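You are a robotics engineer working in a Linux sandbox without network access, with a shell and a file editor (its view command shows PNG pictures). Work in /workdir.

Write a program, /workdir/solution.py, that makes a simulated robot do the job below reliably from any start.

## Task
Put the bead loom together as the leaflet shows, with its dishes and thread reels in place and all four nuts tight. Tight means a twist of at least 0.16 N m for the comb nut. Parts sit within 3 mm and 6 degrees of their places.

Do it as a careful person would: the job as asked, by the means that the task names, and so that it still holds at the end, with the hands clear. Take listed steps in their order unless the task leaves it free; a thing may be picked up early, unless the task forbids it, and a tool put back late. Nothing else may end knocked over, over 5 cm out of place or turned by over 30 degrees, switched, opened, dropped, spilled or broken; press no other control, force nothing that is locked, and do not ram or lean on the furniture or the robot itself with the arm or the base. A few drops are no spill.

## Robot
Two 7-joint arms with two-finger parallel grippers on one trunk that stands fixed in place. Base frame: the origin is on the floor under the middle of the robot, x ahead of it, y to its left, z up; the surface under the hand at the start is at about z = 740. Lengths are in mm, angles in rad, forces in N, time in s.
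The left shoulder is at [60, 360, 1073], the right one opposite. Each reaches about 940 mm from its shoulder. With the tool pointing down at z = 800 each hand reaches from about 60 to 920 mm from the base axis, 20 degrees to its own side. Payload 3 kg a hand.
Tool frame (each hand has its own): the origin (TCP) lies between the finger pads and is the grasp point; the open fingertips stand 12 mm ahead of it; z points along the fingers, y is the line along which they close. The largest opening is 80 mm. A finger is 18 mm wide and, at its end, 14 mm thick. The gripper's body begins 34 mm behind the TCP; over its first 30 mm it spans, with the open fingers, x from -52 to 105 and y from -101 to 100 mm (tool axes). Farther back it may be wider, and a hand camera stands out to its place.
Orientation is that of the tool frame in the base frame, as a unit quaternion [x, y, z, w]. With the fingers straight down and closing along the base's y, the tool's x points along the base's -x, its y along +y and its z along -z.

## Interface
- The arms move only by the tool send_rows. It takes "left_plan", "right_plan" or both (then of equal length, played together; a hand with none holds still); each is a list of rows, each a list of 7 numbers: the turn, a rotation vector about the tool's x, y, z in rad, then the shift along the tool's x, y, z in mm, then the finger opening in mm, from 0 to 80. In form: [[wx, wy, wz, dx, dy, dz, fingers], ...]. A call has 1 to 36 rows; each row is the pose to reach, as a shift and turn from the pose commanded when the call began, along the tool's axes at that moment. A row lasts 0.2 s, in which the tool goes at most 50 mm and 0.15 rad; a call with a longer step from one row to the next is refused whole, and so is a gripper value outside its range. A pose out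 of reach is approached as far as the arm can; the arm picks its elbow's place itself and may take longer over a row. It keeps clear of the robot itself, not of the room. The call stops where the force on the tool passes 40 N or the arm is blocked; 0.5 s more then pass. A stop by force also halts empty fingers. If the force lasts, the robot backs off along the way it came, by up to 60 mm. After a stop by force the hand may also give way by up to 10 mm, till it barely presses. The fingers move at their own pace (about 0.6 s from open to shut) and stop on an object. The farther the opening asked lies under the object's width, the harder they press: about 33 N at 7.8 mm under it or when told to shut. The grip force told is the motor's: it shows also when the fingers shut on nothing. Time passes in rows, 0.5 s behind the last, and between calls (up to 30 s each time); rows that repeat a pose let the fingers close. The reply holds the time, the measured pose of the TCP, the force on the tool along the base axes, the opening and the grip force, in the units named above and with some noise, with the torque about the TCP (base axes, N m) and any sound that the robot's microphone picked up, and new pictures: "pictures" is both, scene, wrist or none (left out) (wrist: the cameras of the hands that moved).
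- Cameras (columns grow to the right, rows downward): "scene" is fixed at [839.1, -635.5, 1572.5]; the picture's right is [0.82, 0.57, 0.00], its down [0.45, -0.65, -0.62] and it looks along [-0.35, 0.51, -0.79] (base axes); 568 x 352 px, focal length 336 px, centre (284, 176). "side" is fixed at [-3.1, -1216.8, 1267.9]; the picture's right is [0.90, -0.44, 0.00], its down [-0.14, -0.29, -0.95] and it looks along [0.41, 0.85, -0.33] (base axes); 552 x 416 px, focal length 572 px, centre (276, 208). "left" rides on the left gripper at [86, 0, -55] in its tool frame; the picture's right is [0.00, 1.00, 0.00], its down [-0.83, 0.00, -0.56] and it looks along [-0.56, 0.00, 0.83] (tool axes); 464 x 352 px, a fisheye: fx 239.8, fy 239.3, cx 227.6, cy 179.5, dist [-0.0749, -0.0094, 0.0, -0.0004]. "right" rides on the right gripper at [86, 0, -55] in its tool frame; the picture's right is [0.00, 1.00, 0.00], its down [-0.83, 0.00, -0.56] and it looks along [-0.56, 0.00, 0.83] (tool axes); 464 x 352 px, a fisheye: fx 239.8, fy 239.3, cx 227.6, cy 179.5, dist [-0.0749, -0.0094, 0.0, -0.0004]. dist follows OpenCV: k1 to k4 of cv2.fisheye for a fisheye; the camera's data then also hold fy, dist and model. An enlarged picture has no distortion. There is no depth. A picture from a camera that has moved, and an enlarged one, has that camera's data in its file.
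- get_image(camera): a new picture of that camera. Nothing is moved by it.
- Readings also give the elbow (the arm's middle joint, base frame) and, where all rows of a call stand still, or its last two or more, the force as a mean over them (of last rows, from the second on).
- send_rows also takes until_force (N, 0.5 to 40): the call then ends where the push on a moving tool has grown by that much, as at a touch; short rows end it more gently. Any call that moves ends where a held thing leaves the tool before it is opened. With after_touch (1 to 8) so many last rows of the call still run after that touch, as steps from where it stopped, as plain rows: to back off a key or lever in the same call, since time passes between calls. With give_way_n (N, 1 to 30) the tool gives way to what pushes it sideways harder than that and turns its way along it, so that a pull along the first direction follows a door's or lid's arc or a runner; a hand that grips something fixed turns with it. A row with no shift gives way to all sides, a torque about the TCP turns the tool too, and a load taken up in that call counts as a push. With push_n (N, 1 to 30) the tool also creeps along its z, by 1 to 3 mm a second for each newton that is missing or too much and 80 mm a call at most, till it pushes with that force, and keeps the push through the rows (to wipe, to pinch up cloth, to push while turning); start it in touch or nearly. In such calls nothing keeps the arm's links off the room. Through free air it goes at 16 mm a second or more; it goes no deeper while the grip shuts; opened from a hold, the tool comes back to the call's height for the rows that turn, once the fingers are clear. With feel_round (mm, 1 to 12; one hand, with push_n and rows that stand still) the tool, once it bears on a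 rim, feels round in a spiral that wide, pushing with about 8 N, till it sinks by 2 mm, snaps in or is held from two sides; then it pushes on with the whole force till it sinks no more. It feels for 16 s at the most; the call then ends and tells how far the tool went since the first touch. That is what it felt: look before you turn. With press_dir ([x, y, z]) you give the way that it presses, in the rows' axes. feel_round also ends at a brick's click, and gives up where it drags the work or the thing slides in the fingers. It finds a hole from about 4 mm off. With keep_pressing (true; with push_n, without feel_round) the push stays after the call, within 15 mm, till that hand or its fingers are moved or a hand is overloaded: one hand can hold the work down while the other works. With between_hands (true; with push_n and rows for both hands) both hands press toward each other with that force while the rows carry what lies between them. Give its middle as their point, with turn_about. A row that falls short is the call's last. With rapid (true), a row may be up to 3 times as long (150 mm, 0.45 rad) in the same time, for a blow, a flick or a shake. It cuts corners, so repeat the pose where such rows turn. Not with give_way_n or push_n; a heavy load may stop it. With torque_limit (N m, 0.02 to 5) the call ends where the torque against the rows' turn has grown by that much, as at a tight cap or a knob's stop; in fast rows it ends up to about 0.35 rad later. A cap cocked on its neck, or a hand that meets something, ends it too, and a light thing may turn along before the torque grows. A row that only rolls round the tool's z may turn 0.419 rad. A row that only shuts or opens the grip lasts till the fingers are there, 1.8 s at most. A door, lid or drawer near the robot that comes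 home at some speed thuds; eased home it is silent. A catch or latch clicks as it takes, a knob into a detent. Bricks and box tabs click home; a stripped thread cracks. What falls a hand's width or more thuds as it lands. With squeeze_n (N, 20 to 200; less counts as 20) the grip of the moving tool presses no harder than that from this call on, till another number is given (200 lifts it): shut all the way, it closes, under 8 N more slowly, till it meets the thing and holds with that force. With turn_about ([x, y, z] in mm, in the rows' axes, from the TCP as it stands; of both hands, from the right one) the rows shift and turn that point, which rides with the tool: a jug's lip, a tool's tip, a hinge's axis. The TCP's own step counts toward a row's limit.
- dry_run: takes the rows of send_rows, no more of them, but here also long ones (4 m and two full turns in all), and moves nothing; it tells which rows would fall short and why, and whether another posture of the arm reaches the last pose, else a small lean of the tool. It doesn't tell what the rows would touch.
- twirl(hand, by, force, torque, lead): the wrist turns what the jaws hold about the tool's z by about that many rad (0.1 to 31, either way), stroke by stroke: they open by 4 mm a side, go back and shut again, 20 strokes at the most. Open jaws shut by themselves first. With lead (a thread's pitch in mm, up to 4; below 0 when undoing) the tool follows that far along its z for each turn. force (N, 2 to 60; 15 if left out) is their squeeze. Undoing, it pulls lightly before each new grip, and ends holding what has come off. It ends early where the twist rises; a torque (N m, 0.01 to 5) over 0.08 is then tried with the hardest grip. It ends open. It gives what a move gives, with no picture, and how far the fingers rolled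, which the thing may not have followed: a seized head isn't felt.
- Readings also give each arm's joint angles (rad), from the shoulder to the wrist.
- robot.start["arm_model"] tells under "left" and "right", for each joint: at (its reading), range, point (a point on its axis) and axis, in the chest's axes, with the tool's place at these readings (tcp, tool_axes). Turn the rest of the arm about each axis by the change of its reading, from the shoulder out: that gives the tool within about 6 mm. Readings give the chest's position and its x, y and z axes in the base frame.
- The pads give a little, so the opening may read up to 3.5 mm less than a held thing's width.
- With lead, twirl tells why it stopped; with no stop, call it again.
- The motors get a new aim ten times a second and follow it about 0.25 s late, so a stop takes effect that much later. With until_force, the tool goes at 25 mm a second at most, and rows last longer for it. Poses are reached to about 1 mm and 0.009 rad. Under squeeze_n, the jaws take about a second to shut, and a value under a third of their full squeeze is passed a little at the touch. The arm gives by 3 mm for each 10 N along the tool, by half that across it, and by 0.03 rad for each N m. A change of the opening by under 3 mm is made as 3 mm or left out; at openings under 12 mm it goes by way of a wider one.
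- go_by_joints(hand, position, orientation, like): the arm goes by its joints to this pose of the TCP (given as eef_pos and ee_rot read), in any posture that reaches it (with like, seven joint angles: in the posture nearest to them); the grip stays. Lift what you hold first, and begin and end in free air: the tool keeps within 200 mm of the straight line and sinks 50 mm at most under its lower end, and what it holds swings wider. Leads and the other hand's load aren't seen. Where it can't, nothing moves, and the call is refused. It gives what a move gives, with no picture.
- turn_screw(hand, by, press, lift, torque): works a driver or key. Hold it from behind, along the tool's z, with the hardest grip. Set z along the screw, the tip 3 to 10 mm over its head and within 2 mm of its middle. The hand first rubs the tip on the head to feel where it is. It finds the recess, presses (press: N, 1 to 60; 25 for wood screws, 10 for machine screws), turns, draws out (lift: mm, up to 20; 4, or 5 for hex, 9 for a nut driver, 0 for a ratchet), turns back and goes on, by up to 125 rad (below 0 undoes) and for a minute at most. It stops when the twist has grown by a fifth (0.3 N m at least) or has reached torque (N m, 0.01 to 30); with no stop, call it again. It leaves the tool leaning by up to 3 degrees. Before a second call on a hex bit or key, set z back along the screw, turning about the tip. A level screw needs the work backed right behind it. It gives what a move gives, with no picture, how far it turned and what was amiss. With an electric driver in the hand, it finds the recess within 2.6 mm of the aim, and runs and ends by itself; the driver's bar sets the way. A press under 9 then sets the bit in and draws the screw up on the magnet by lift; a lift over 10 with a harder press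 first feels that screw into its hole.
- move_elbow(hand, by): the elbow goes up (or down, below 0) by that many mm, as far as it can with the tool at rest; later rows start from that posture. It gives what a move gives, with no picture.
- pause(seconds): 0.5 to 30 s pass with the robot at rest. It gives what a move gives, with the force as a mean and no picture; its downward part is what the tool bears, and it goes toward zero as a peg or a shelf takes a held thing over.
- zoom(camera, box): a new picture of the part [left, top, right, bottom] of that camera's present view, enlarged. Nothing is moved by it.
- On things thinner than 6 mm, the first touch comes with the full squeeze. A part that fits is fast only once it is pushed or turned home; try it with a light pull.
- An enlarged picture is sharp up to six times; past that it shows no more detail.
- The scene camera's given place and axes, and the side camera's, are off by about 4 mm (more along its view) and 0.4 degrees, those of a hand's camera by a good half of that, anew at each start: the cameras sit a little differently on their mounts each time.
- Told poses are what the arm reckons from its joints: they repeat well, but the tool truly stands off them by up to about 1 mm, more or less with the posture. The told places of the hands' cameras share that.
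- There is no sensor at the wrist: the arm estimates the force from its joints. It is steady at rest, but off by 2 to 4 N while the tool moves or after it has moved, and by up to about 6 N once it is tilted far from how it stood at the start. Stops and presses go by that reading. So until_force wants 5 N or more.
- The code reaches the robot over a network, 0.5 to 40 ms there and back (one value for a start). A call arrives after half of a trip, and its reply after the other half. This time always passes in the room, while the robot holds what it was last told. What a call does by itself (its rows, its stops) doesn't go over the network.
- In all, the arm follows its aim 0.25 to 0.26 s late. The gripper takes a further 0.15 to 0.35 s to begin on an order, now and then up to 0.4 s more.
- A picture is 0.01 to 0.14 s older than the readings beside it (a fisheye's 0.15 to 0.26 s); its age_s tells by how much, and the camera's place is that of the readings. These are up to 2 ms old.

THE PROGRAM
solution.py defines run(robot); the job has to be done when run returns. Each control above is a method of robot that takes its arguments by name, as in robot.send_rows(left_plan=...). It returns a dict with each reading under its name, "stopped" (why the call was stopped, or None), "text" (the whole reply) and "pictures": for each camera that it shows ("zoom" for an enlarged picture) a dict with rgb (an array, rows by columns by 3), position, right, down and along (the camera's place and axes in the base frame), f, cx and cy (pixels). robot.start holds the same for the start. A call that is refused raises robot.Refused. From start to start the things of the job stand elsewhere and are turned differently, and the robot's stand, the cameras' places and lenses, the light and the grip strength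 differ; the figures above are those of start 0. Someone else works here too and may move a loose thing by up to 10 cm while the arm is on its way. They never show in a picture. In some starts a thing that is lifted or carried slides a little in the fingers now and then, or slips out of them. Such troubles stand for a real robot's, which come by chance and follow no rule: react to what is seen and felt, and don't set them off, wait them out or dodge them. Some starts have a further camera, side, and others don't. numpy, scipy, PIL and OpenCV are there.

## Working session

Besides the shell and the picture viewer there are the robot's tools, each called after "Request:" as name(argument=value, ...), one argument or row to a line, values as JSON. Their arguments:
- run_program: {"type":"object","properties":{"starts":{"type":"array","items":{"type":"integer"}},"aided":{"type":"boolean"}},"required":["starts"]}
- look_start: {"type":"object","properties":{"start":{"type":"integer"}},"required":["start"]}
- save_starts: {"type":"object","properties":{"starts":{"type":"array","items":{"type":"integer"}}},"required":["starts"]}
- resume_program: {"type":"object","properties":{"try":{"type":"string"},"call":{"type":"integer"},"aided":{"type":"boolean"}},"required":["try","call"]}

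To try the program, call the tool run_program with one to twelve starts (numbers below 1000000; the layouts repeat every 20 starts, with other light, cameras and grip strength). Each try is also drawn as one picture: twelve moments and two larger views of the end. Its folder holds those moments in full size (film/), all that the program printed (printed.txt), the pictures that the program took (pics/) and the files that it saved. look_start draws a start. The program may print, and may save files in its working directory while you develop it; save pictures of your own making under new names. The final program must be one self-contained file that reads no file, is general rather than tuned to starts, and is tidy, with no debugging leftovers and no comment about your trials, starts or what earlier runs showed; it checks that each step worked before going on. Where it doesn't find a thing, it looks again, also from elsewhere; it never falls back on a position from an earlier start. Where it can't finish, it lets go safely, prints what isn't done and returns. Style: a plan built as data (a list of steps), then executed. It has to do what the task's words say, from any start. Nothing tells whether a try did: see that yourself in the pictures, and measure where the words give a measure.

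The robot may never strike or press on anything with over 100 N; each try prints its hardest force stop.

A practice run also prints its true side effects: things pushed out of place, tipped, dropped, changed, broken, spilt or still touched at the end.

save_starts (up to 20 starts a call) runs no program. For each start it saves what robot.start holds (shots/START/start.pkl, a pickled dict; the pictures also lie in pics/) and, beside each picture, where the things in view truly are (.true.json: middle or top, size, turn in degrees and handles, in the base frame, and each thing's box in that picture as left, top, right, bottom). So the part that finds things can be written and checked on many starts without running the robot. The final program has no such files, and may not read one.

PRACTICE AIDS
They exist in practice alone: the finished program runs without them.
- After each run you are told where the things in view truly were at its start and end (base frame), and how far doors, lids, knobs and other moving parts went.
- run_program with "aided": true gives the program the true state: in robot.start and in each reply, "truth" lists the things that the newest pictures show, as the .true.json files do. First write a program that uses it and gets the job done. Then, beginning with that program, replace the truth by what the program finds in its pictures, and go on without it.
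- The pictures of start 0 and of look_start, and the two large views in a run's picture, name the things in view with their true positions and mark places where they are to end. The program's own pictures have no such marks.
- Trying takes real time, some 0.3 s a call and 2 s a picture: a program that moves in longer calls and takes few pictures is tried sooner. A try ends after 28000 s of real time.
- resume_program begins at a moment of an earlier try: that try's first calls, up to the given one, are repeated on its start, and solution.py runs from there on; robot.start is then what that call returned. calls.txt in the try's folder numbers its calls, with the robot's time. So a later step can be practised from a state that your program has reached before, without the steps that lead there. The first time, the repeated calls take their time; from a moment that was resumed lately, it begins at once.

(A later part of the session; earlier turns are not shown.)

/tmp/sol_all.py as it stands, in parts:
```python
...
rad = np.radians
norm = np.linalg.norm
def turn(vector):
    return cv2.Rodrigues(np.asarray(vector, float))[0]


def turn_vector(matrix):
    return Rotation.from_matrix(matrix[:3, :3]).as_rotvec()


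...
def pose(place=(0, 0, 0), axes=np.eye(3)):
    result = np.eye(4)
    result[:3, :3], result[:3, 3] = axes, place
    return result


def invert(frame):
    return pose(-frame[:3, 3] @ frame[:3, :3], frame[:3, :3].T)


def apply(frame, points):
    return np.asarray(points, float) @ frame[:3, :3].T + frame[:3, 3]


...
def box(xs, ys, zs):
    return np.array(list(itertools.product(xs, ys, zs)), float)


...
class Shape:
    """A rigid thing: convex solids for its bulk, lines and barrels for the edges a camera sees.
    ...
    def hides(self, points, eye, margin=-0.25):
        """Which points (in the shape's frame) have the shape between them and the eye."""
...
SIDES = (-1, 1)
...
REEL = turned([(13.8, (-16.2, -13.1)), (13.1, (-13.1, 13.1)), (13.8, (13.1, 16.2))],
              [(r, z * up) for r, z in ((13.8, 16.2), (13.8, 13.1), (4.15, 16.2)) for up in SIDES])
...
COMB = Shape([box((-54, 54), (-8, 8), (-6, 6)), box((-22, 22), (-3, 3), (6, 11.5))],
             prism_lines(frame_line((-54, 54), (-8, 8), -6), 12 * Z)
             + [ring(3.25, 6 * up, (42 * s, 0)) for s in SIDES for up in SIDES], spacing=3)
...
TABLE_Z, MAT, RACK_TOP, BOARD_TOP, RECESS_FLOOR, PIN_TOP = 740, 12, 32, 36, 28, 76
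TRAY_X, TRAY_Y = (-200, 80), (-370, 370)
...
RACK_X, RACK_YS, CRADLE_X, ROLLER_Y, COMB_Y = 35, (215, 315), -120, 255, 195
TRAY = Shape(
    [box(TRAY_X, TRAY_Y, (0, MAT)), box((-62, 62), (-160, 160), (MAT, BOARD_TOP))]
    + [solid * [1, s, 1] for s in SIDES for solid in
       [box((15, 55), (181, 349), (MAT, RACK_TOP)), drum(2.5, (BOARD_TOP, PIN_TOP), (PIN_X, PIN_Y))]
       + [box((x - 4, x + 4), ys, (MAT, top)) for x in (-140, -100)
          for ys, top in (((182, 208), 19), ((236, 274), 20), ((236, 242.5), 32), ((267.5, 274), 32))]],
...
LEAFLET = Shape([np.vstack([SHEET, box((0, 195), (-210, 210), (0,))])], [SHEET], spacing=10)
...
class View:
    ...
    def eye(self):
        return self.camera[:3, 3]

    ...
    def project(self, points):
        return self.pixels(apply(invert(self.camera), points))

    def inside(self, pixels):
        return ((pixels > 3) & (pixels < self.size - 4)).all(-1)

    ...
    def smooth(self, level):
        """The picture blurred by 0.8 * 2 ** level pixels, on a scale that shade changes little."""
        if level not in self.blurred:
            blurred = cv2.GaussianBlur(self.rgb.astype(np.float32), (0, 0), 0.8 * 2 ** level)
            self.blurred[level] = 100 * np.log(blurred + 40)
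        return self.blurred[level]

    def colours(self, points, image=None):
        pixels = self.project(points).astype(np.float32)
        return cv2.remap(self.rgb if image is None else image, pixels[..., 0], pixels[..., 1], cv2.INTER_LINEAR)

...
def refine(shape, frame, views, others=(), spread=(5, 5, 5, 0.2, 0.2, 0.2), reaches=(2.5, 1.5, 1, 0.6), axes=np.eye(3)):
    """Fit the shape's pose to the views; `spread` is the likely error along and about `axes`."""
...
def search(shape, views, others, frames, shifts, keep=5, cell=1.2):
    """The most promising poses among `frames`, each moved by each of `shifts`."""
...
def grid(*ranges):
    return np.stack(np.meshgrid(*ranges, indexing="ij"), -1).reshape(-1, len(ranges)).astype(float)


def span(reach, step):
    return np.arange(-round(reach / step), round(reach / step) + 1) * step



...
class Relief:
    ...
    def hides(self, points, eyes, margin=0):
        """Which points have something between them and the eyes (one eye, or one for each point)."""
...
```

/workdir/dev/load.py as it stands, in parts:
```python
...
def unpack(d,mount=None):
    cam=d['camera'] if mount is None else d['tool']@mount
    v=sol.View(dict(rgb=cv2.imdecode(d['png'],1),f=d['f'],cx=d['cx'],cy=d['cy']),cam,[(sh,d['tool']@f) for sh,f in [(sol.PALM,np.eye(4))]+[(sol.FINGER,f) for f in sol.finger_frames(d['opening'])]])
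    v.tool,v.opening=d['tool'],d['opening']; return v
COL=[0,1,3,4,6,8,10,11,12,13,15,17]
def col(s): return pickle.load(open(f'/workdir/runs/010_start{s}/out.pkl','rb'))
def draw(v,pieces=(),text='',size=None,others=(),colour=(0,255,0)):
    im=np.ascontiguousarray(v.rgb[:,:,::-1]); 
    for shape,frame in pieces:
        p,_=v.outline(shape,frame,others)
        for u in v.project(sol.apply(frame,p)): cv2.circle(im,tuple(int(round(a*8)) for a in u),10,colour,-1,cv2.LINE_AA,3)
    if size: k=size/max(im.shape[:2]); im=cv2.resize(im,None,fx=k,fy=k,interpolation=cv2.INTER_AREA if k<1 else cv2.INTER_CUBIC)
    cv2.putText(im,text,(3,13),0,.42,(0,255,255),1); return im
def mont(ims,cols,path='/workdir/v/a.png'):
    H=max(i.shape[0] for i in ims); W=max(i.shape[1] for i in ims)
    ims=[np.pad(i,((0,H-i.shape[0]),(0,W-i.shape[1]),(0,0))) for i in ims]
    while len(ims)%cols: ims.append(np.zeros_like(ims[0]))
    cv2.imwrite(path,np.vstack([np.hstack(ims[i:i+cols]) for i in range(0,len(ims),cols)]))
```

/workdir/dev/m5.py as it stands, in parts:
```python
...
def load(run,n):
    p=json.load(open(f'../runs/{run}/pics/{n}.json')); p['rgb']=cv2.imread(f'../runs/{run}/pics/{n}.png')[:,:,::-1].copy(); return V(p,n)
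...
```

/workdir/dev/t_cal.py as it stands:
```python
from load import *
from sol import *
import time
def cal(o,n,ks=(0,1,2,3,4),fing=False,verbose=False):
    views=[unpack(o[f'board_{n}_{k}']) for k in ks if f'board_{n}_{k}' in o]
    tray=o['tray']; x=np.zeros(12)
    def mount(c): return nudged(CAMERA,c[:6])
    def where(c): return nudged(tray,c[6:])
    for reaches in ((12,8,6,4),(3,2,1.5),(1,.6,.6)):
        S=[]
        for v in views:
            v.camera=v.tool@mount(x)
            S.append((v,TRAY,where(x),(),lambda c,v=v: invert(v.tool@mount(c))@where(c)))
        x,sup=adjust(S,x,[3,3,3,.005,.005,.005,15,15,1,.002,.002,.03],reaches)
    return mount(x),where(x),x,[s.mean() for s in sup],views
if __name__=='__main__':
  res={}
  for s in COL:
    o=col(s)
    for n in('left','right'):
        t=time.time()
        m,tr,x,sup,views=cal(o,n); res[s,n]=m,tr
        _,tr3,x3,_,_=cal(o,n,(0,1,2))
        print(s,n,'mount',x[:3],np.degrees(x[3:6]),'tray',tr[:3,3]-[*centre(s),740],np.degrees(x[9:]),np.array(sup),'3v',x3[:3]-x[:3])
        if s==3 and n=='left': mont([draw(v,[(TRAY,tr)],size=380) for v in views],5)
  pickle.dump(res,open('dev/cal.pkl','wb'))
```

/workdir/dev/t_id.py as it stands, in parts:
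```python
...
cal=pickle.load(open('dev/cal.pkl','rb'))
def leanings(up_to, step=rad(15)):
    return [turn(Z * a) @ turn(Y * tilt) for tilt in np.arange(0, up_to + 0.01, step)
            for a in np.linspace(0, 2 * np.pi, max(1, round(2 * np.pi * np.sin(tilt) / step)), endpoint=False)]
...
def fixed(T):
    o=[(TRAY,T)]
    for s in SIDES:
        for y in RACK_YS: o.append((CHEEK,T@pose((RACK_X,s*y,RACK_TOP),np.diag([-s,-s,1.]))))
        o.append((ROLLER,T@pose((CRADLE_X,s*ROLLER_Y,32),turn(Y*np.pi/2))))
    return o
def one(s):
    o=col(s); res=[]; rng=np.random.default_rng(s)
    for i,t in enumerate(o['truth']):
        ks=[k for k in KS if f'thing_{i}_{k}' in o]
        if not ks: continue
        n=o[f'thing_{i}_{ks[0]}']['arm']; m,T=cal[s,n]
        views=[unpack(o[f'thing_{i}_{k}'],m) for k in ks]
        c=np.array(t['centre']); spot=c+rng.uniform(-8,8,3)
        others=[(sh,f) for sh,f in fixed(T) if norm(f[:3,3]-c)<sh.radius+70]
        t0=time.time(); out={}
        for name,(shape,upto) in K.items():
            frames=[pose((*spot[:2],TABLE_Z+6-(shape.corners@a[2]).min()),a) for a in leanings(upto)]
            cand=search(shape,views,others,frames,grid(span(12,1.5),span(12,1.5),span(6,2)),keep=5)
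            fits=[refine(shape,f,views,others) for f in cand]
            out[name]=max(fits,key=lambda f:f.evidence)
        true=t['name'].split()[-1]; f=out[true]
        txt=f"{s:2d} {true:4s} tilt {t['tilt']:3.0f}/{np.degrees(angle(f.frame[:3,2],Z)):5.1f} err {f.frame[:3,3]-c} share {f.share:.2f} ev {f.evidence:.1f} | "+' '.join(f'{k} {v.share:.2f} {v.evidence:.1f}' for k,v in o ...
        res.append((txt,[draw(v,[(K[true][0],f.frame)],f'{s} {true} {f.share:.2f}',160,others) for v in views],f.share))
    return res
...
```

View /workdir/v/a.png

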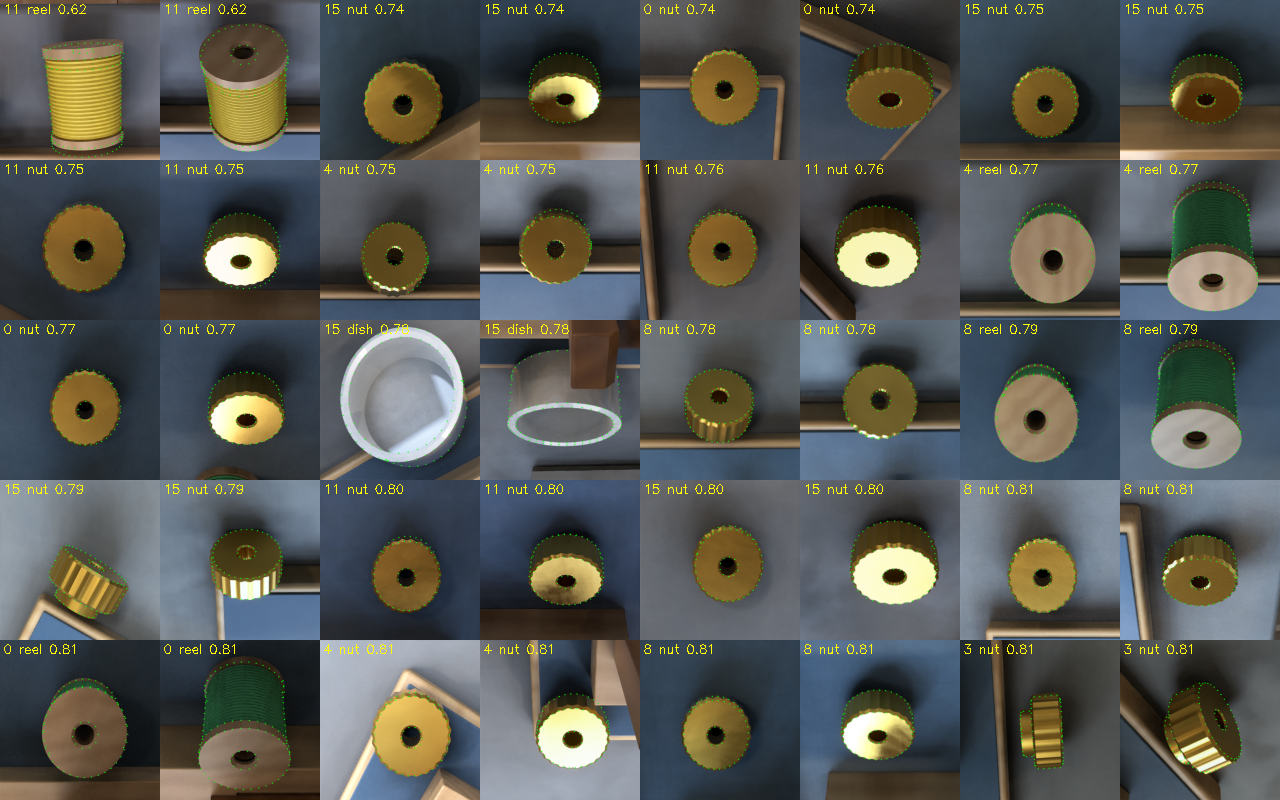

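```bash
cd /workdir/dev; cat > t_id2.py <<'E'
from t_id import *
s=11; o=col(s)
for i,t in enumerate(o['truth']):
  if 'reel' in t['name'] and t['tilt']==90:
   for ks in ((0,1),(0,1,2)):
    n=o[f'thing_{i}_0']['arm']; m,T=cal[s,n]
    views=[unpack(o[f'thing_{i}_{k}'],m) for k in ks]
    c=np.array(t['centre']); spot=c+[5,-3,0]
    others=fixed(T)[:1]; shape=REEL
    frames=[pose((*spot[:2],TABLE_Z+6-(shape.corners@a[2]).min()),a) for a in leanings(np.pi/2)]
    cand=search(shape,views,others,frames,grid(span(12,1.5),span(12,1.5),span(6,2)),keep=6)
    for f in cand:
        r=refine(shape,f,views,others); r2=refine(shape,r.frame,views,others,reaches=(4,3,2.5,2,1.5,1,.6))
        print(ks,f[:3,3]-c,f[:3,2],'->',r.frame[:3,3]-c,r.frame[:3,2],round(r.share,2),'->',r2.frame[:3,3]-c,r2.frame[:3,2],round(r2.share,2))
   mont([draw(v,[(REEL,r2.frame)],'',440,others) for v in views],3)
E
python t_id2.py
```

```text
(0, 1) [0.5 0.  0.8] [1. 0. 0.] -> [ 0.11  0.6  -0.25] [ 1.    0.06 -0.  ] 0.9 -> [ 0.11  0.62 -0.26] [ 1.    0.06 -0.  ] 0.89
(0, 1) [0.5 0.  0.8] [-1.  0.  0.] -> [ 0.11  0.62 -0.26] [-1.   -0.06  0.  ] 0.9 -> [ 0.11  0.64 -0.27] [-1.   -0.06  0.  ] 0.9
(0, 1) [0.5  0.   4.52] [0.97 0.   0.26] -> [-0.55  0.48  3.56] [0.99 0.06 0.13] 0.53 -> [ 0.1   0.63 -0.25] [ 1.    0.06 -0.  ] 0.9
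(0, 1) [2.   0.   7.05] [0.87 0.   0.5 ] -> [2.11 0.32 6.4 ] [0.88 0.02 0.48] 0.43 -> [2.39 0.59 5.68] [0.89 0.03 0.46] 0.42
(0, 1) [-4.    0.    6.22] [0.26 0.   0.97] -> [-4.55  0.03  6.08] [ 0.27 -0.02  0.96] 0.42 -> [-6.32 -0.1   5.94] [ 0.36 -0.02  0.93] 0.41
(0, 1) [-2.5   0.   20.21] [0.71 0.   0.71] -> [-2.19 -0.95 20.54] [0.7  0.02 0.72] 0.31 -> [-0.39 -1.04 20.43] [0.65 0.   0.76] 0.38
(0, 1, 2) [0.5 0.  0.8] [1. 0. 0.] -> [ 0.05  0.63 -0.15] [ 1.    0.07 -0.  ] 0.89 -> [ 0.05  0.65 -0.13] [ 1.    0.06 -0.  ] 0.89
(0, 1, 2) [0.5 0.  0.8] [-1.  0.  0.] -> [ 0.06  0.64 -0.14] [-1.   -0.06  0.  ] 0.9 -> [ 0.06  0.66 -0.14] [-1.   -0.07  0.  ] 0.89
(0, 1, 2) [0.5  0.   4.52] [0.97 0.   0.26] -> [0.78 0.49 2.79] [0.97 0.03 0.24] 0.39 -> [ 0.05  0.65 -0.12] [ 1.    0.07 -0.  ] 0.9
(0, 1, 2) [-1.   -7.5  14.21] [-0.19 -0.68  0.71] -> [-0.89 -7.7  14.57] [-0.17 -0.66  0.73] 0.43 -> [-0.58 -7.4  13.99] [-0.17 -0.65  0.74] 0.45
(0, 1, 2) [2.   0.   7.05] [0.87 0.   0.5 ] -> [2.06 0.32 6.62] [0.87 0.02 0.49] 0.4 -> [2.43 0.61 5.98] [0.88 0.04 0.47] 0.4
(0, 1, 2) [0.5 4.5 0.8] [0.97 0.26 0.  ] -> [1.25 4.07 0.08] [0.96 0.27 0.01] 0.43 -> [ 2.3   2.81 -2.18] [ 0.98  0.17 -0.  ] 0.49
```

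```bash
cd /workdir/dev; cat > t_spot.py <<'E'
from t_id import *
RIM = Shape([box(*sides, (0, MAT)) for sides in [((x - 4 * (x > 0), x + 4 * (x < 0)), TRAY_Y) for x in TRAY_X]
             + [(TRAY_X, (y - 4 * (y > 0), y + 4 * (y < 0))) for y in TRAY_Y]] + TRAY.solids[1:])
def spots(table,things,views,cell=2):
    xs,ys=np.arange(-240,240,cell),np.arange(-480,480,cell)
    ground=apply(table,grid(xs,ys,[0])).reshape(len(xs),len(ys),3)
    heat=np.zeros(ground.shape[:2],np.float32)
    for view in views:
        gx,gy=(cv2.Sobel(view.smooth(1),cv2.CV_32F,i,1-i,scale=1/4) for i in (1,0))
        busy=view.colours(ground,np.sqrt((gx*gx+gy*gy).sum(2)))>TH
        points=ground[busy&view.inside(view.project(ground))]
        for shape,frame in things+view.blockers:
            back=invert(frame); points=points[~shape.hides(apply(back,points),apply(back,view.eye),3)]
        points=apply(invert(table),points+(view.eye-points)*16/(view.eye[2]-TABLE_Z))
        heat=np.maximum(heat,np.histogram2d(points[:,0],points[:,1],[np.r_[xs,240],np.r_[ys,480]])[0].astype(np.float32))
    heat=cv2.GaussianBlur(np.minimum(heat,1),(0,0),12/cell)
    tops=np.argwhere((heat==cv2.dilate(heat,np.ones((21,21))))&(heat>0.03))
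    return [(heat[i,j],np.array([xs[i],ys[j]])) for i,j in tops],heat
TH=9
if __name__=='__main__':
  ims=[]
  for s in COL:
    if s==1: continue
    o=col(s); T=cal[s,'left'][1]
    views=[unpack(o[k],cal[s,k.split('_')[1]][0]) for k in o if k.startswith('survey')]
    th=fixed(T)[1:]+[(RIM,T),(Shape([box((100,400),(-240,240),(0,5))]),T)]+[(COMB,T@pose((CRADLE_X,sd*COMB_Y,25))) for sd in SIDES]
    t0=time.time(); S,heat=spots(T,th,views)
    tr=[(t['name'].split()[-1][0],apply(invert(T),t['centre'])[:2]) for t in o['truth'] if any(k in t['name'] for k in K)]
    txt=[];used=set()
    for k,p in tr:
        j=int(np.argmin([norm(q-p) for _,q in S])); d=norm(S[j][1]-p)
        if d<25: used.add(j)
        txt.append(f'{k} {d:.0f}/{S[j][0]:.2f}')
    print(s,len(views),' '.join(txt),'| false',[(round(float(h),2),*map(int,p)) for j,(h,p) in enumerate(S) if j not in used and h>.06],f'{time.time()-t0:.1f}s')
    ims.append(cv2.cvtColor(np.clip(heat*700,0,255).astype(np.uint8),cv2.COLOR_GRAY2BGR))
  mont(ims,3)
E
rm -f ../v/a.png; python t_spot.py
```

```text
0 16 d 19/0.66 r 5/0.71 d 22/0.61 r 3/0.56 n 2/0.68 n 8/0.20 n 10/0.41 n 15/0.64 | false [(0.38, -210, -340), (0.38, -210, -300), (0.26, -210, -192), (0.31, -210, -128), (0.31, -210, -98), (0.25, -210, 98), (0.23, -208, 182), (0.25, -162, -250), (0.27, -120, 272), (0.18, -86, 210), (0.24, -82, -120), (0.06, -80, -376), (0.28, -80, -26), (0.18, -80, 72), (0.2, -78, 376), (0.22, -2, -284), (0.16, 4, -346), (0.16, 6, -188), (0.26, 30, 366), (0.18, 198, -260)] 0.8s
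3 16 d 15/0.64 r 7/0.46 d 14/0.45 r 4/0.50 n 12/0.62 n 10/0.64 n 12/0.57 n 8/0.40 | false [(0.13, -208, 94), (0.13, -208, 96), (0.13, -208, 98), (0.13, -206, 94), (0.13, -206, 96), (0.13, -206, 98), (0.13, -206, 166), (0.1, -206, 256), (0.26, -160, -252), (0.08, -150, -180), (0.2, -148, 376), (0.2, -146, 376), (0.2, -144, 376), (0.2, -142, 376), (0.2, -140, 376), (0.2, -138, 376), (0.2, -136, 376), (0.2, -134, 376), (0.2, -132, 376), (0.2, -130, 376), (0.2, -128, 376), (0.2, -126, 376), (0.2, -124, 376), (0.07, -122, -376), (0.2, -122, 376), (0.07, -120, -376), (0.27, -120, 272), (0.2, -120, 376), (0.07, -118, -376), (0.19, -118, -242), (0.2, -118, 376), (0.07, -116, -376), (0.2, -116, 376), (0.07, -114, -376), (0.2, -114, 376), (0.07, -112, -376), (0.2, -112, 376), (0.07, -110, -376), (0.08, -110, -180), (0.2, -110, 376), (0.07, -108, -376), (0.2, -108, 376), (0.07, -106, -376), (0.2, -106, 376), (0.07, -104, -376), (0.2, -104, 376), (0.07, -102, -376), (0.2, -102, 376), (0.07, -100, -376), (0.2, -100, 376), (0.07, -98, -376), (0.2, -98, 376), (0.07, -96, -376), (0.2, -96, 376), (0.07, -94, -376), (0.2, -94, 376), (0.07, -92, -376), (0.2, -92, 376), (0.07, -90, -376), (0.2, -90, 376), (0.07, -88, -376), (0.2, -88, 376), (0.07, -86, -376), (0.2, -86, 376), (0.07, -84, -376), (0.17, -84, 210), (0.2, -84, 376), (0.07, -82, -376), (0.2, -82, 376), (0.07, -80, -376), (0.2, -80, 376), (0.07, -78, -376), (0.07, -76, -376), (0.28, -76, -108), (0.07, -74, -376), (0.23, -74, -18), (0.17, -74, 78), (0.18, -74, 136), (0.07, -72, -376), (0.07, -70, -376), (0.07, -68, -376), (0.07, -66, -376), (0.2, 2, -276), (0.1, 4, -198), (0.06, 4, 190), (0.08, 6, -342), (0.12, 42, -374), (0.35, 120, -256), (0.47, 182, -252)] 0.8s
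4 16 d 17/0.58 r 4/0.59 d 9/0.81 r 18/0.46 n 10/0.40 n 13/0.63 n 13/0.31 n 2/0.55 | false [(0.2, -208, -276), (0.15, -208, -160), (0.2, -208, 68), (0.2, -208, 70), (0.2, -208, 254), (0.23, -160, -254), (0.22, -158, 264), (0.07, -136, -376), (0.07, -134, -376), (0.07, -132, -376), (0.07, -130, -376), (0.07, -128, -376), (0.07, -126, -376), (0.07, -124, -376), (0.07, -122, -376), (0.07, -120, -376), (0.25, -120, 270), (0.07, -118, -376), (0.07, -116, -376), (0.16, -116, -242), (0.07, -114, -376), (0.07, -112, -376), (0.07, -110, -376), (0.07, -108, -376), (0.07, -106, -376), (0.07, -104, -376), (0.07, -102, -376), (0.07, -100, -376), (0.07, -98, -376), (0.07, -96, -376), (0.07, -94, -376), (0.07, -92, -376), (0.07, -90, -376), (0.14, -82, 208), (0.17, -74, -126), (0.22, -74, -30), (0.23, -74, 74), (0.2, -70, 376), (0.09, 6, 192), (0.16, 6, 280), (0.07, 46, -174), (0.12, 210, 248)] 0.9s
6 16 d 19/0.45 r 12/0.46 d 23/0.44 r 7/0.24 n 5/0.28 n 3/0.59 n 3/0.67 n 7/0.51 | false [(0.52, -238, -6), (0.17, -160, -248), (0.08, -158, -182), (0.07, -136, -376), (0.07, -134, -376), (0.2, -134, 376), (0.07, -132, -376), (0.2, -132, 376), (0.07, -130, -376), (0.2, -130, 376), (0.07, -128, -376), (0.2, -128, 376), (0.07, -126, -376), (0.2, -126, 376), (0.07, -124, -376), (0.2, -124, 376), (0.07, -122, -376), (0.2, -122, 376), (0.07, -120, -376), (0.28, -120, 274), (0.2, -120, 376), (0.07, -118, -376), (0.21, -118, -272), (0.2, -118, 376), (0.07, -116, -376), (0.2, -116, 376), (0.07, -114, -376), (0.08, -114, -182), (0.2, -114, 376), (0.07, -112, -376), (0.2, -112, 376), (0.07, -110, -376), (0.2, -110, 376), (0.07, -108, -376), (0.2, -108, 376), (0.2, -106, 376), (0.2, -104, 376), (0.2, -102, 376), (0.2, -100, 376), (0.2, -98, 376), (0.2, -96, 376), (0.2, -94, 376), (0.2, -92, 376), (0.2,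 -90, 376), (0.2, -88, 376), (0.2, -86, 376), (0.2, -84, 376), (0.1, -82, -210), (0.2, -82, 376), (0.24, -80, 210), (0.15, -40, 168), (0.19, 34, -358), (0.3, 40, 358), (0.11, 60, 238), (0.48, 162, 260)] 0.8s
8 16 d 17/0.61 r 3/0.52 d 17/0.50 r 2/0.52 n 7/0.54 n 4/0.65 n 6/0.43 n 9/0.47 | false [(0.39, -240, 76), (0.2, -208, -274), (0.2, -208, -92), (0.2, -208, -34), (0.19, -208, 122), (0.16, -206, -204), (0.09, -166, -186), (0.23, -162, 260), (0.23, -160, -252), (0.25, -120, 270), (0.2, -118, -268), (0.08, -116, -182), (0.07, -100, -376), (0.07, -98, -376), (0.07, -96, -376), (0.07, -94, -376), (0.07, -92, -376), (0.07, -90, -376), (0.07, -88, -376), (0.07, -86, -376), (0.07, -84, -376), (0.07, -82, -376), (0.14, -82, 208), (0.07, -80, -376), (0.07, -78, -376), (0.07, -76, -376), (0.24, -76, -134), (0.07, -74, -376), (0.18, -74, -38), (0.07, -72, -376), (0.07, -70, -376), (0.07, -68, -376), (0.07, -66, -376), (0.23, 30, 360), (0.12, 34, -360), (0.24, 168, 248)] 0.8s
10 16 d 23/0.78 r 2/0.53 d 9/0.84 r 33/0.78 n 19/0.48 n 4/0.71 n 1/0.45 n 8/0.44 | false [(0.2, -208, -252), (0.2, -208, -190), (0.2, -208, -112), (0.2, -208, -110), (0.2, -208, -108), (0.2, -208, -106), (0.2, -208, -104), (0.2, -208, -102), (0.2, -208, -100), (0.2, -208, -98), (0.2, -208, -96), (0.2, -208, -94), (0.2, -208, -92), (0.2, -208, -90), (0.2, -208, -88), (0.2, -208, -86), (0.2, -208, -84), (0.2, -208, -82), (0.2, -208, -80), (0.2, -208, -78), (0.2, -208, -76), (0.2, -208, -74), (0.2, -208, -72), (0.2, -208, -70), (0.2, -208, -68), (0.2, -208, -66), (0.2, -208, -64), (0.2, -208, -62), (0.2, -208, -60), (0.2, -208, -58), (0.2, -208, -56), (0.2, -208, -54), (0.2, -208, -52), (0.2, -208, -50), (0.2, -208, -48), (0.2, -208, -46), (0.2, -208, -44), (0.2, -208, -42), (0.2, -208, -40), (0.2, -208, -38), (0.2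, -208, -36), (0.2, -208, -34), (0.2, -208, -32), (0.2, -208, -30), (0.2, -208, -28), (0.2, -208, -26), (0.2, -208, -24), (0.2, -208, -22), (0.2, -208, -20), (0.2, -208, -18), (0.2, -208, -16), (0.2, -208, -14), (0.2, -208, -12), (0.2, -208, -10), (0.2, -208, -8), (0.2, -208, -6), (0.2, -208, -4), (0.2, -208, -2), (0.2, -208, 0), (0.2, -208, 2), (0.2, -208, 4), (0.2, -208, 6), (0.2, -208, 8), (0.2, -208, 10), (0.2, -208, 12), (0.2, -208, 14), (0.2, -208, 16), (0.2, -208, 18), (0.2, -208, 20), (0.2, -208, 22), (0.2, -208, 24), (0.2, -208, 26), (0.2, -208, 28), (0.2, -208, 30), (0.2, -208, 32), (0.2, -208, 34), (0.2, -208, 36), (0.2, -208, 38), (0.2, -208, 40), (0.2, -208, 42), (0.2, -208, 44), (0.2, -208, 46), (0.2, -208, 48), (0.2, -208, 50), (0.2, -208, 52), (0.2, -208, 54), (0.2, -208, 56), (0.2, -208, 58), (0.2, -208, 60), (0.2, -208, 62), (0.2, -208, 64), (0.2, -208, 66), (0.2, -208, 68), (0.2, -208, 70), (0.2, -208, 72), (0.2, -208, 74), (0.2, -208, 76), (0.2, -208, 78), (0.2, -208, 80), (0.2, -208, 82), (0.2, -208, 84), (0.2, -208, 86), (0.2, -208, 88), (0.2, -208, 90), (0.2, -208, 92), (0.2, -208, 94), (0.2, -208, 96), (0.2, -208, 98), (0.2, -208, 100), (0.2, -208, 102), (0.2, -208, 104), (0.2, -208, 106), (0.2, -208, 108), (0.14, -208, 322), (0.22, -160, -250), (0.23, -158, 266), (0.26, -120, 270), (0.19, -118, -242), (0.15, -116, 212), (0.07, -110, -180), (0.15, -84, 208), (0.23, -80, -106), (0.22, 30, 360)] 0.8s
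11 16 d 12/0.66 r 18/0.42 d 15/0.45 r 2/0.29 n 10/0.66 n 2/0.70 n 2/0.65 n 1/0.45 | false [(0.37, -240, 84), (0.15, -208, 202), (0.15, -208, 248), (0.11, -206, -360), (0.13, -206, -246), (0.13, -206, -194), (0.17, -158, 254), (0.13, -156, -258), (0.07, -138, -376), (0.07, -136, -376), (0.07, -134, -376), (0.07, -132, -376), (0.07, -130, -376), (0.07, -128, -376), (0.07, -126, -376), (0.07, -124, -376), (0.14, -124, 376), (0.07, -122, -376), (0.07, -120, -376), (0.24, -120, 270), (0.07, -118, -376), (0.18, -118, -244), (0.09, -118, -182), (0.07, -116, -376), (0.07, -114, -376), (0.07, -112, -376), (0.07, -110, -376), (0.07, -108, -376), (0.07, -106, -376), (0.07, -104, -376), (0.07, -102, -376), (0.07, -100, -376), (0.07, -98, -376), (0.07, -96, -376), (0.07, -94, -376), (0.07, -92, -376), (0.07, -90, -376), (0.07, -88, -376), (0.07, -86, -376), (0.07, -84, -376), (0.07, -82, -376), (0.08, -82, -208), (0.15, -82, 208), (0.15, -82, 376), (0.07, -80, -376), (0.07, -78, -376), (0.07, -76, -376), (0.07, -74, -376), (0.07, -72, -376), (0.07, -70, -376), (0.07, -68, -376), (0.07, -66, -376), (0.08, -54, 166), (0.07, 18, -374), (0.08, 18, 166), (0.09, 212, 242)] 0.8s
12 16 d 17/0.57 r 13/0.44 d 11/0.69 r 15/0.57 n 4/0.11 n 5/0.37 n 0/0.34 n 3/0.29 | false [(0.32, -210, -2), (0.2, -208, -250), (0.21, -208, 202), (0.16, -158, -248), (0.13, -138, -378), (0.13, -138, -376), (0.13, -136, -378), (0.13, -136, -376), (0.13, -134, -378), (0.13, -134, -376), (0.18, -118, -270), (0.16, -118, 270), (0.24, -102, 380), (0.2, -92, -24), (0.29, -84, -134), (0.15, -84, 208), (0.11, -30, -376), (0.24, -16, -238), (0.1, 40, -172), (0.1, 46, -376), (0.11, 64, 284), (0.15, 86, 242), (0.12, 196, -246)] 0.8s
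13 16 d 24/0.49 r 6/0.40 d 23/0.34 r 6/0.53 n 2/0.52 n 10/0.53 n 6/0.55 n 11/0.43 | false [(0.36, -240, -62), (0.43, -240, 110), (0.14, -158, -246), (0.1, -158, -182), (0.12, -124, -376), (0.11, -120, -182), (0.25, -120, 272), (0.16, -118, -246), (0.1, -80, -206), (0.22, -80, 208), (0.1, -52, -376), (0.12, -48, 166), (0.11, 28, -360), (0.3, 38, 360), (0.12, 40, 166)] 0.7s
15 16 d 17/0.41 r 2/0.45 d 17/0.61 r 6/0.33 n 2/0.62 n 3/0.58 n 10/0.56 n 3/0.34 | false [(0.13, -150, 374), (0.13, -150, 376), (0.13, -148, 374), (0.13, -148, 376), (0.13, -146, 374), (0.13, -146, 376), (0.13, -144, 374), (0.13, -144, 376), (0.13, -142, 374), (0.13, -142, 376), (0.13, -140, 374), (0.13, -140, 376), (0.13, -138, 374), (0.13, -138, 376), (0.13, -136, 374), (0.13, -136, 376), (0.13, -134, 374), (0.13, -134, 376), (0.13, -132, 374), (0.13, -132, 376), (0.13, -130, 374), (0.13, -130, 376), (0.13, -128, 374), (0.13, -128, 376), (0.13, -126, 374), (0.13, -126, 376), (0.13, -124, 374), (0.13, -124, 376), (0.13, -122, 374), (0.13, -122, 376), (0.16, -120, -268), (0.13, -120, 374), (0.13, -120, 376), (0.21, -118, 268), (0.13, -118, 374), (0.13, -118, 376), (0.13, -116, 374), (0.13, -116, 376), (0.13, -114, 374), (0.13, -114, 376), (0.13, -112, 374), (0.13, -112, 376), (0.13, -110, 374), (0.13, -110, 376), (0.13, -108, 374), (0.13, -108, 376), (0.13, -106, 374), (0.13, -106, 376), (0.13, -104, 374), (0.13, -104, 376), (0.13, -102, 374), (0.13, -102, 376), (0.13, -100, 374), (0.13, -100, 376), (0.13, -98, 374), (0.13, -98, 376), (0.13, -96, 374), (0.13, -96, 376), (0.13, -94, 374), (0.13, -94, 376), (0.13, -92, 374), (0.13, -92, 376), (0.13, -90, 374), (0.13, -90, 376), (0.13, -88, 374), (0.13, -88, 376), (0.13, -86, 374), (0.13, -86, 376), (0.13, -84, 374), (0.13, -84, 376), (0.13, -82, 374), (0.13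, -82, 376), (0.08, -80, -208), (0.12, -80, 208), (0.13, -80, 374), (0.13, -80, 376), (0.13, -78, 374), (0.13, -78, 376), (0.13, -76, 374), (0.13, -76, 376), (0.07, -48, 166), (0.22, 30, 360), (0.07, 68, -126), (0.53, 206, -258)] 0.8s
17 16 d 13/0.58 r 11/0.19 d 22/0.43 r 10/0.44 n 6/0.65 n 3/0.36 n 9/0.47 n 4/0.42 | false [(0.45, -240, -146), (0.13, -208, -58), (0.13, -208, 108), (0.12, -206, 56), (0.13, -206, 164), (0.13, -206, 206), (0.07, -206, 304), (0.17, -160, 252), (0.18, -158, -256), (0.25, -120, 272), (0.17, -118, -268), (0.07, -80, -210), (0.16, -74, -120), (0.15, -74, -18), (0.13, -72, 138), (0.13, -64, -376), (0.11, -18, -376), (0.15, 6, -268), (0.28, 34, 364), (0.08, 36, -170), (0.17, 40, -368)] 0.9s
```

```bash
cd /workdir/dev; cat > t_spot.py <<'E'
from t_id import *
RIM = Shape([box(*sides, (0, MAT)) for sides in [((x - 4 * (x > 0), x + 4 * (x < 0)), TRAY_Y) for x in TRAY_X]
             + [(TRAY_X, (y - 4 * (y > 0), y + 4 * (y < 0))) for y in TRAY_Y]] + TRAY.solids[1:])
def marks(view,table,things):
    gx,gy=(cv2.Sobel(view.smooth(0),cv2.CV_32F,i,1-i,scale=1/8) for i in (1,0))
    v,u=np.nonzero(cv2.Canny((gx*10).astype(np.int16),(gy*10).astype(np.int16),LO,HI,L2gradient=True))
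    heading=((gx[v,u]+1j*gy[v,u])**2).sum(1)
    rays=np.c_[(np.c_[u,v]-view.centre)/view.focal,np.ones(len(u))]@view.camera[:3,:3].T
    rays/=-np.minimum(rays[:,2:],-.1)
    points=view.eye+rays*(view.eye[2]-TABLE_Z)
    keep=view.inside(np.c_[u,v])&(apply(invert(table),points)[:,0]>-241)
    for shape,frame in things+view.blockers:
        back=invert(frame); keep[keep]=~shape.hides(apply(back,points[keep]),apply(back,view.eye),3.5)
    w=norm(rays,axis=1)*(view.eye[2]-TABLE_Z)/view.focal
    return apply(invert(table),(points-16*rays)[keep]),(heading/np.abs(heading))[keep],w[keep]
def heat_of(M,cell=4):
    xs,ys=np.arange(-280,244,cell),np.arange(-500,504,cell)
    heat=0
    disc=cv2.getStructuringElement(cv2.MORPH_ELLIPSE,(11,11)).astype(np.float32)
    for p,h,w in M:
        a,b,c=(cv2.GaussianBlur(cv2.filter2D(np.histogram2d(p[:,0],p[:,1],[xs,ys],weights=w*q)[0],-1,disc),(0,0),2) for q in (1,h.real,h.imag))
        heat=np.maximum(heat,a-np.hypot(b,c))
    return heat,xs,ys
LO,HI=40,80
if __name__=='__main__':
  ims=[]
  for s in COL:
    if s==1: continue
    o=col(s); T=cal[s,'left'][1]
    views=[unpack(o[k],cal[s,k.split('_')[1]][0]) for k in o if k.startswith('survey')]
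    th=fixed(T)[1:]+[(RIM,T),(Shape([box((105,400),(-270,270),(0,5))]),T)]+[(COMB,T@pose((CRADLE_X,sd*COMB_Y,25))) for sd in SIDES]
    t0=time.time(); M=[marks(v,T,th) for v in views]
    tr=[(t['name'].split()[-1][0],apply(invert(T),t['centre'])[:2]) for t in o['truth'] if any(k in t['name'] for k in K)]
    txt=[]
    for it in range(11):
        heat,xs,ys=heat_of(M); i,j=np.unravel_index(heat.argmax(),heat.shape); q=np.array([xs[i]+2,ys[j]+2])
        if it==0: ims.append(cv2.cvtColor(np.clip(heat*2,0,255).astype(np.uint8),cv2.COLOR_GRAY2BGR))
        k,p=min(tr,key=lambda t:norm(t[1]-q),default=(0,np.array([1e4,0])))
        if norm(p-q)<28: txt.append(f'{k}{heat.max():.0f}/{norm(p-q):.0f}'); tr=[t for t in tr if t[1] is not p]; q=p; r={'d':36,'r':30,'n':22}[k]
        else: txt.append(f'X{heat.max():.0f}@{q[0]},{q[1]}'); r=25
        M=[tuple(a[norm(m[0][:,:2]-q,axis=1)>r] for a in m) for m in M]
    print(s,' '.join(txt),'| missed',tr,f'{time.time()-t0:.1f}s')
  mont(ims,3)
E
rm -f ../v/a.png; python t_spot.py
```

```text
0 d227/11 r202/1 n157/4 r139/6 n119/9 n115/1 d101/16 X91@166,-498 n71/8 X17@30,-398 X6@98,-298 | missed [] 2.8s
3 n190/4 d171/14 d160/7 r157/3 n130/3 X116@170,-498 r84/11 n81/2 X30@214,-274 X17@-178,-190 X5@18,386 | missed [('n', array([126.61, 248.36]))] 3.2s
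4 d228/15 n177/5 d174/12 r156/2 X139@170,-498 n135/5 n130/9 r114/3 n26/6 X12@-182,194 X7@-178,-194 | missed [] 3.0s
6 d228/10 r146/4 n123/4 d117/1 n117/4 n111/1 X106@170,-498 r73/4 n64/9 X31@50,346 X18@-98,274 | missed [] 2.6s
8 d193/9 n178/9 r173/5 r159/3 d127/5 n119/3 X115@170,-498 n113/3 n111/1 X5@198,-498 X4@-138,270 | missed [] 2.5s
10 d252/15 r196/1 n156/3 r155/3 d146/4 n142/4 X136@170,-498 n129/1 n122/3 X17@6,330 X6@202,-498 | missed [] 2.9s
11 d166/13 n154/2 r154/14 n125/3 r124/1 n122/8 n121/1 X105@170,-498 d82/16 X5@206,-498 X5@30,374 | missed [] 3.0s
12 d214/16 d182/13 r157/10 r139/11 n107/4 X101@170,-498 n79/8 X57@-134,150 n52/2 X41@-34,426 X41@-198,214 | missed [('n', array([ 91.68, 169.79]))] 3.1s
13 n164/12 r162/1 d137/7 d127/9 X112@170,-498 n111/2 r109/3 n92/6 n85/7 X15@-98,270 X13@46,354 | missed [] 2.9s
15 d185/10 r149/2 n146/2 r118/1 X117@174,-498 n108/3 n100/4 d97/17 n93/2 X6@-138,270 X3@22,354 | missed [] 2.5s
17 d182/10 d145/2 r145/3 n134/4 n125/5 n112/2 X101@166,-498 n95/5 r67/6 X4@34,354 X3@-190,202 | missed [] 3.0s
```

```bash
cd /workdir/dev; cat > t_leaf.py <<'E'
from t_id import *
ims=[];res={}
for s in COL:
    if s==1: continue
    o=col(s); T=cal[s,'left'][1]
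    views=[unpack(o[k],cal[s,k.split('_')[1]][0]) for k in o if k.startswith('survey') and '_10_' in k and k.endswith('1')]
    t0=time.time()
    frames=[T@pose((x,y,0),turn(Z*a)) for x,y,a in grid(150+span(40,20),span(80,20),span(.24,.03))]
    cand=search(LEAFLET,views,(),frames,grid(span(10,2.5),span(10,2.5),[0]),keep=5,cell=2.5)
    fits=[refine(LEAFLET,f,views,(),(10,10,1,.01,.01,.05),(6,4,3,2,1)) for f in cand]
    f=max(fits,key=lambda f:f.evidence); L=invert(T)@f.frame; res[s]=f.frame
    print(s,L[:3,3],np.degrees(turn_vector(L)),np.array([g.share for g in fits]),f'{time.time()-t0:.1f}')
    if s in (3,12,17): ims+=[draw(v,[(LEAFLET,f.frame)],str(s),250) for v in views+[unpack(o['leaflet'],cal[s,'right'][0])]]
mont(ims,5); pickle.dump(res,open('dev/leaf.pkl','wb'))
E
rm -f ../v/a.png; python t_leaf.py
```

```text
0 [134.93 -31.93  -0.28] [ 0.13 -0.08 -0.65] [0.63 0.79 0.63 0.65 0.4 ] 2.0
3 [113.16 -44.71   0.08] [-0.22 -0.04  2.66] [0.8  0.8  0.49 0.79 0.61] 1.9
4 [120.42  11.5    0.33] [-0.06 -0.18  2.97] [0.83 0.83 0.83 0.83 0.42] 1.9
6 [138.15  46.58   0.03] [ 0.04 -0.02 -4.45] [0.73 0.71 0.35 0.68 0.68] 1.9
8 [141.44  34.03   1.2 ] [ 0.47 -0.83 -4.53] [0.73 0.46 0.85 0.69 0.85] 1.9
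10 [127.66  13.97   0.65] [-0.08 -0.28 -6.58] [0.62 0.67 0.87 0.84 0.63] 2.0
11 [195.93 -28.17   0.18] [-0.05 -0.07  0.38] [0.67 0.66 0.45 0.52 0.68] 2.0
12 [136.25 -27.1   -0.93] [0.43 0.23 0.13] [0.63 0.39 0.6  0.55 0.73] 1.9
13 [139.8   -5.99   0.01] [-0.06 -0.04  4.17] [0.4  0.72 0.64 0.63 0.46] 1.9
15 [142.99 -51.85   0.3 ] [ 0.   -0.07  2.06] [0.75 0.75 0.64 0.75 0.6 ] 1.9
17 [145.86 -17.25  -0.26] [ 0.22 -0.18  3.06] [0.63 0.4  0.59 0.78 0.44] 1.8
```

View /workdir/v/a.png

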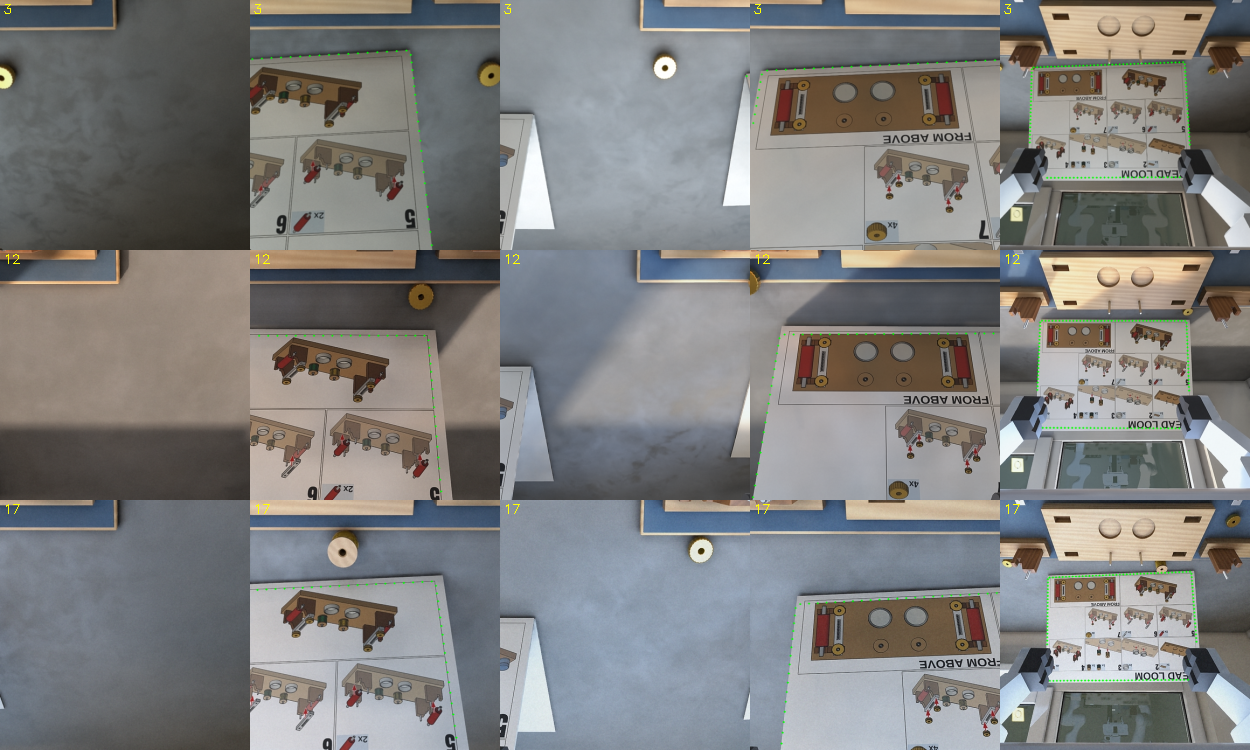

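```bash
cd /workdir/dev; cat > t_leaf2.py <<'E'
from t_id import *
L=pickle.load(open('dev/leaf.pkl','rb'))
ims=[]
for s in (3,4):
    o=col(s); 
    for k,n in (('leaflet','right'),('leaf_left','left')):
        v=unpack(o[k],cal[s,n][0])
        F=L[s]@pose((0,0,2),turn(-Y*rad(60)))
        P=apply(F,grid(np.arange(310,-15,-.8),np.arange(225,-225,-.8),[0])).reshape(407,563,3)
        im=np.ascontiguousarray(v.colours(P)[:,:,::-1]); ims.append(im)
        g=im.mean(2)
        if k=='leaf_left':
            print('bottom',[(round(310-.8*i,1),int(g[i,100:300].mean())) for i in range(368,394,1)])
            print('side',[(round(225-.8*j,1),int(g[300:370,j].mean())) for j in range(14,36,1)])
mont(ims,2)
E
rm -f ../v/a.png; python t_leaf2.py
```

```text
bottom [(15.6, 136), (14.8, 137), (14.0, 138), (13.2, 140), (12.4, 140), (11.6, 139), (10.8, 136), (10.0, 134), (9.2, 131), (8.4, 128), (7.6, 127), (6.8, 128), (6.0, 130), (5.2, 132), (4.4, 133), (3.6, 131), (2.8, 128), (2.0, 123), (1.2, 116), (0.4, 109), (-0.4, 102), (-1.2, 97), (-2.0, 94), (-2.8, 92), (-3.6, 92), (-4.4, 94)]
side [(213.8, 105), (213.0, 105), (212.2, 106), (211.4, 110), (210.6, 116), (209.8, 124), (209.0, 131), (208.2, 135), (207.4, 136), (206.6, 137), (205.8, 137), (205.0, 137), (204.2, 137), (203.4, 135), (202.6, 132), (201.8, 128), (201.0, 126), (200.2, 126), (199.4, 130), (198.6, 134), (197.8, 137), (197.0, 138)]Traceback (most recent call last):
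  File "/workdir/dev/t_leaf2.py", line 7, in <module>
    v=unpack(o[k],cal[s,n][0])
             ~^^^
KeyError: 'leaflet'
```

```bash
cd /workdir; grep -h -i "tw\|twirl" runs/007_start0/printed.txt | cut -c1-520 | tail -6; cat dev/t_cal2.py | head -40
```

```text
twirl t 305.5 [550.7, -180.6, 877.1] F [2.1, 1.4, 1.0] T [-0.28, 0.25, 0.2] w 35.2 0.0 stop the twist at the wrist rose to the torque asked for {'stops so far': '1, the hardest at 40 N', 'fingers rolled': 7.243, 'strokes': 5}
['clock: 305.5', 'stops so far: 1, the hardest at 40 N', 'fingers rolled: 7.243', 'strokes: 5', 'stopped: the twist at the wrist rose to the torque asked for']
twirl t 319.4 [550.4, -180.5, 877.3] F [2.1, -0.1, -0.4] T [-0.06, 0.14, 0.04] w 35.2 0.0 stop the twist at the wrist rose to the torque asked for {'stops so far': '1, the hardest at 40 N', 'fingers rolled': 0.646, 'strokes': 2}
['clock: 319.4', 'stops so far: 1, the hardest at 40 N', 'fingers rolled: 0.646', 'strokes: 2', 'stopped: the twist at the wrist rose to the torque asked for']
twirl t 334.3 [550.2, -180.5, 877.5] F [1.9, 0.0, 0.8] T [0.0, 0.15, -0.06] w 35.2 0.0 stop the twist at the wrist rose to the torque asked for {'stops so far': '1, the hardest at 40 N', 'fingers rolled': 0.925, 'strokes': 2}
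['clock: 334.3', 'stops so far: 1, the hardest at 40 N', 'fingers rolled: 0.925', 'strokes: 2', 'stopped: the twist at the wrist rose to the torque asked for']
from t_cal import *
import json,glob
res=pickle.load(open('dev/cal.pkl','rb'))
for s,n in((0,'left'),(10,'right'),(17,'right'),(6,'left'),(11,'left')):
    o=col(s); m,tr=res[s,n]
    J=[json.load(open(f)) for f in sorted(glob.glob(f'runs/010_start{s}/pics/*zoom.json'))]
    keys=[k for k in o if k not in('truth','tray')]
    for k in range(5):
        key=f'board_{n}_{k}'; v=unpack(o[key],m)
        f=refine(TRAY,tr,[v],spread=(3,3,3,.001,.001,.02))
        j=J[keys.index(key)]; j=j.get('camera',j)
        d=f.frame@invert(tr); P=apply(tr,(0,80 if n=='left' else -80,36))
        print(s,n,k,apply(d,P)-P,np.degrees(turn_vector(d)),round(f.share,2),'told-derived',np.array(j['position'])-(v.tool@CAMERA)[:3,3],j.get('age_s'))
```

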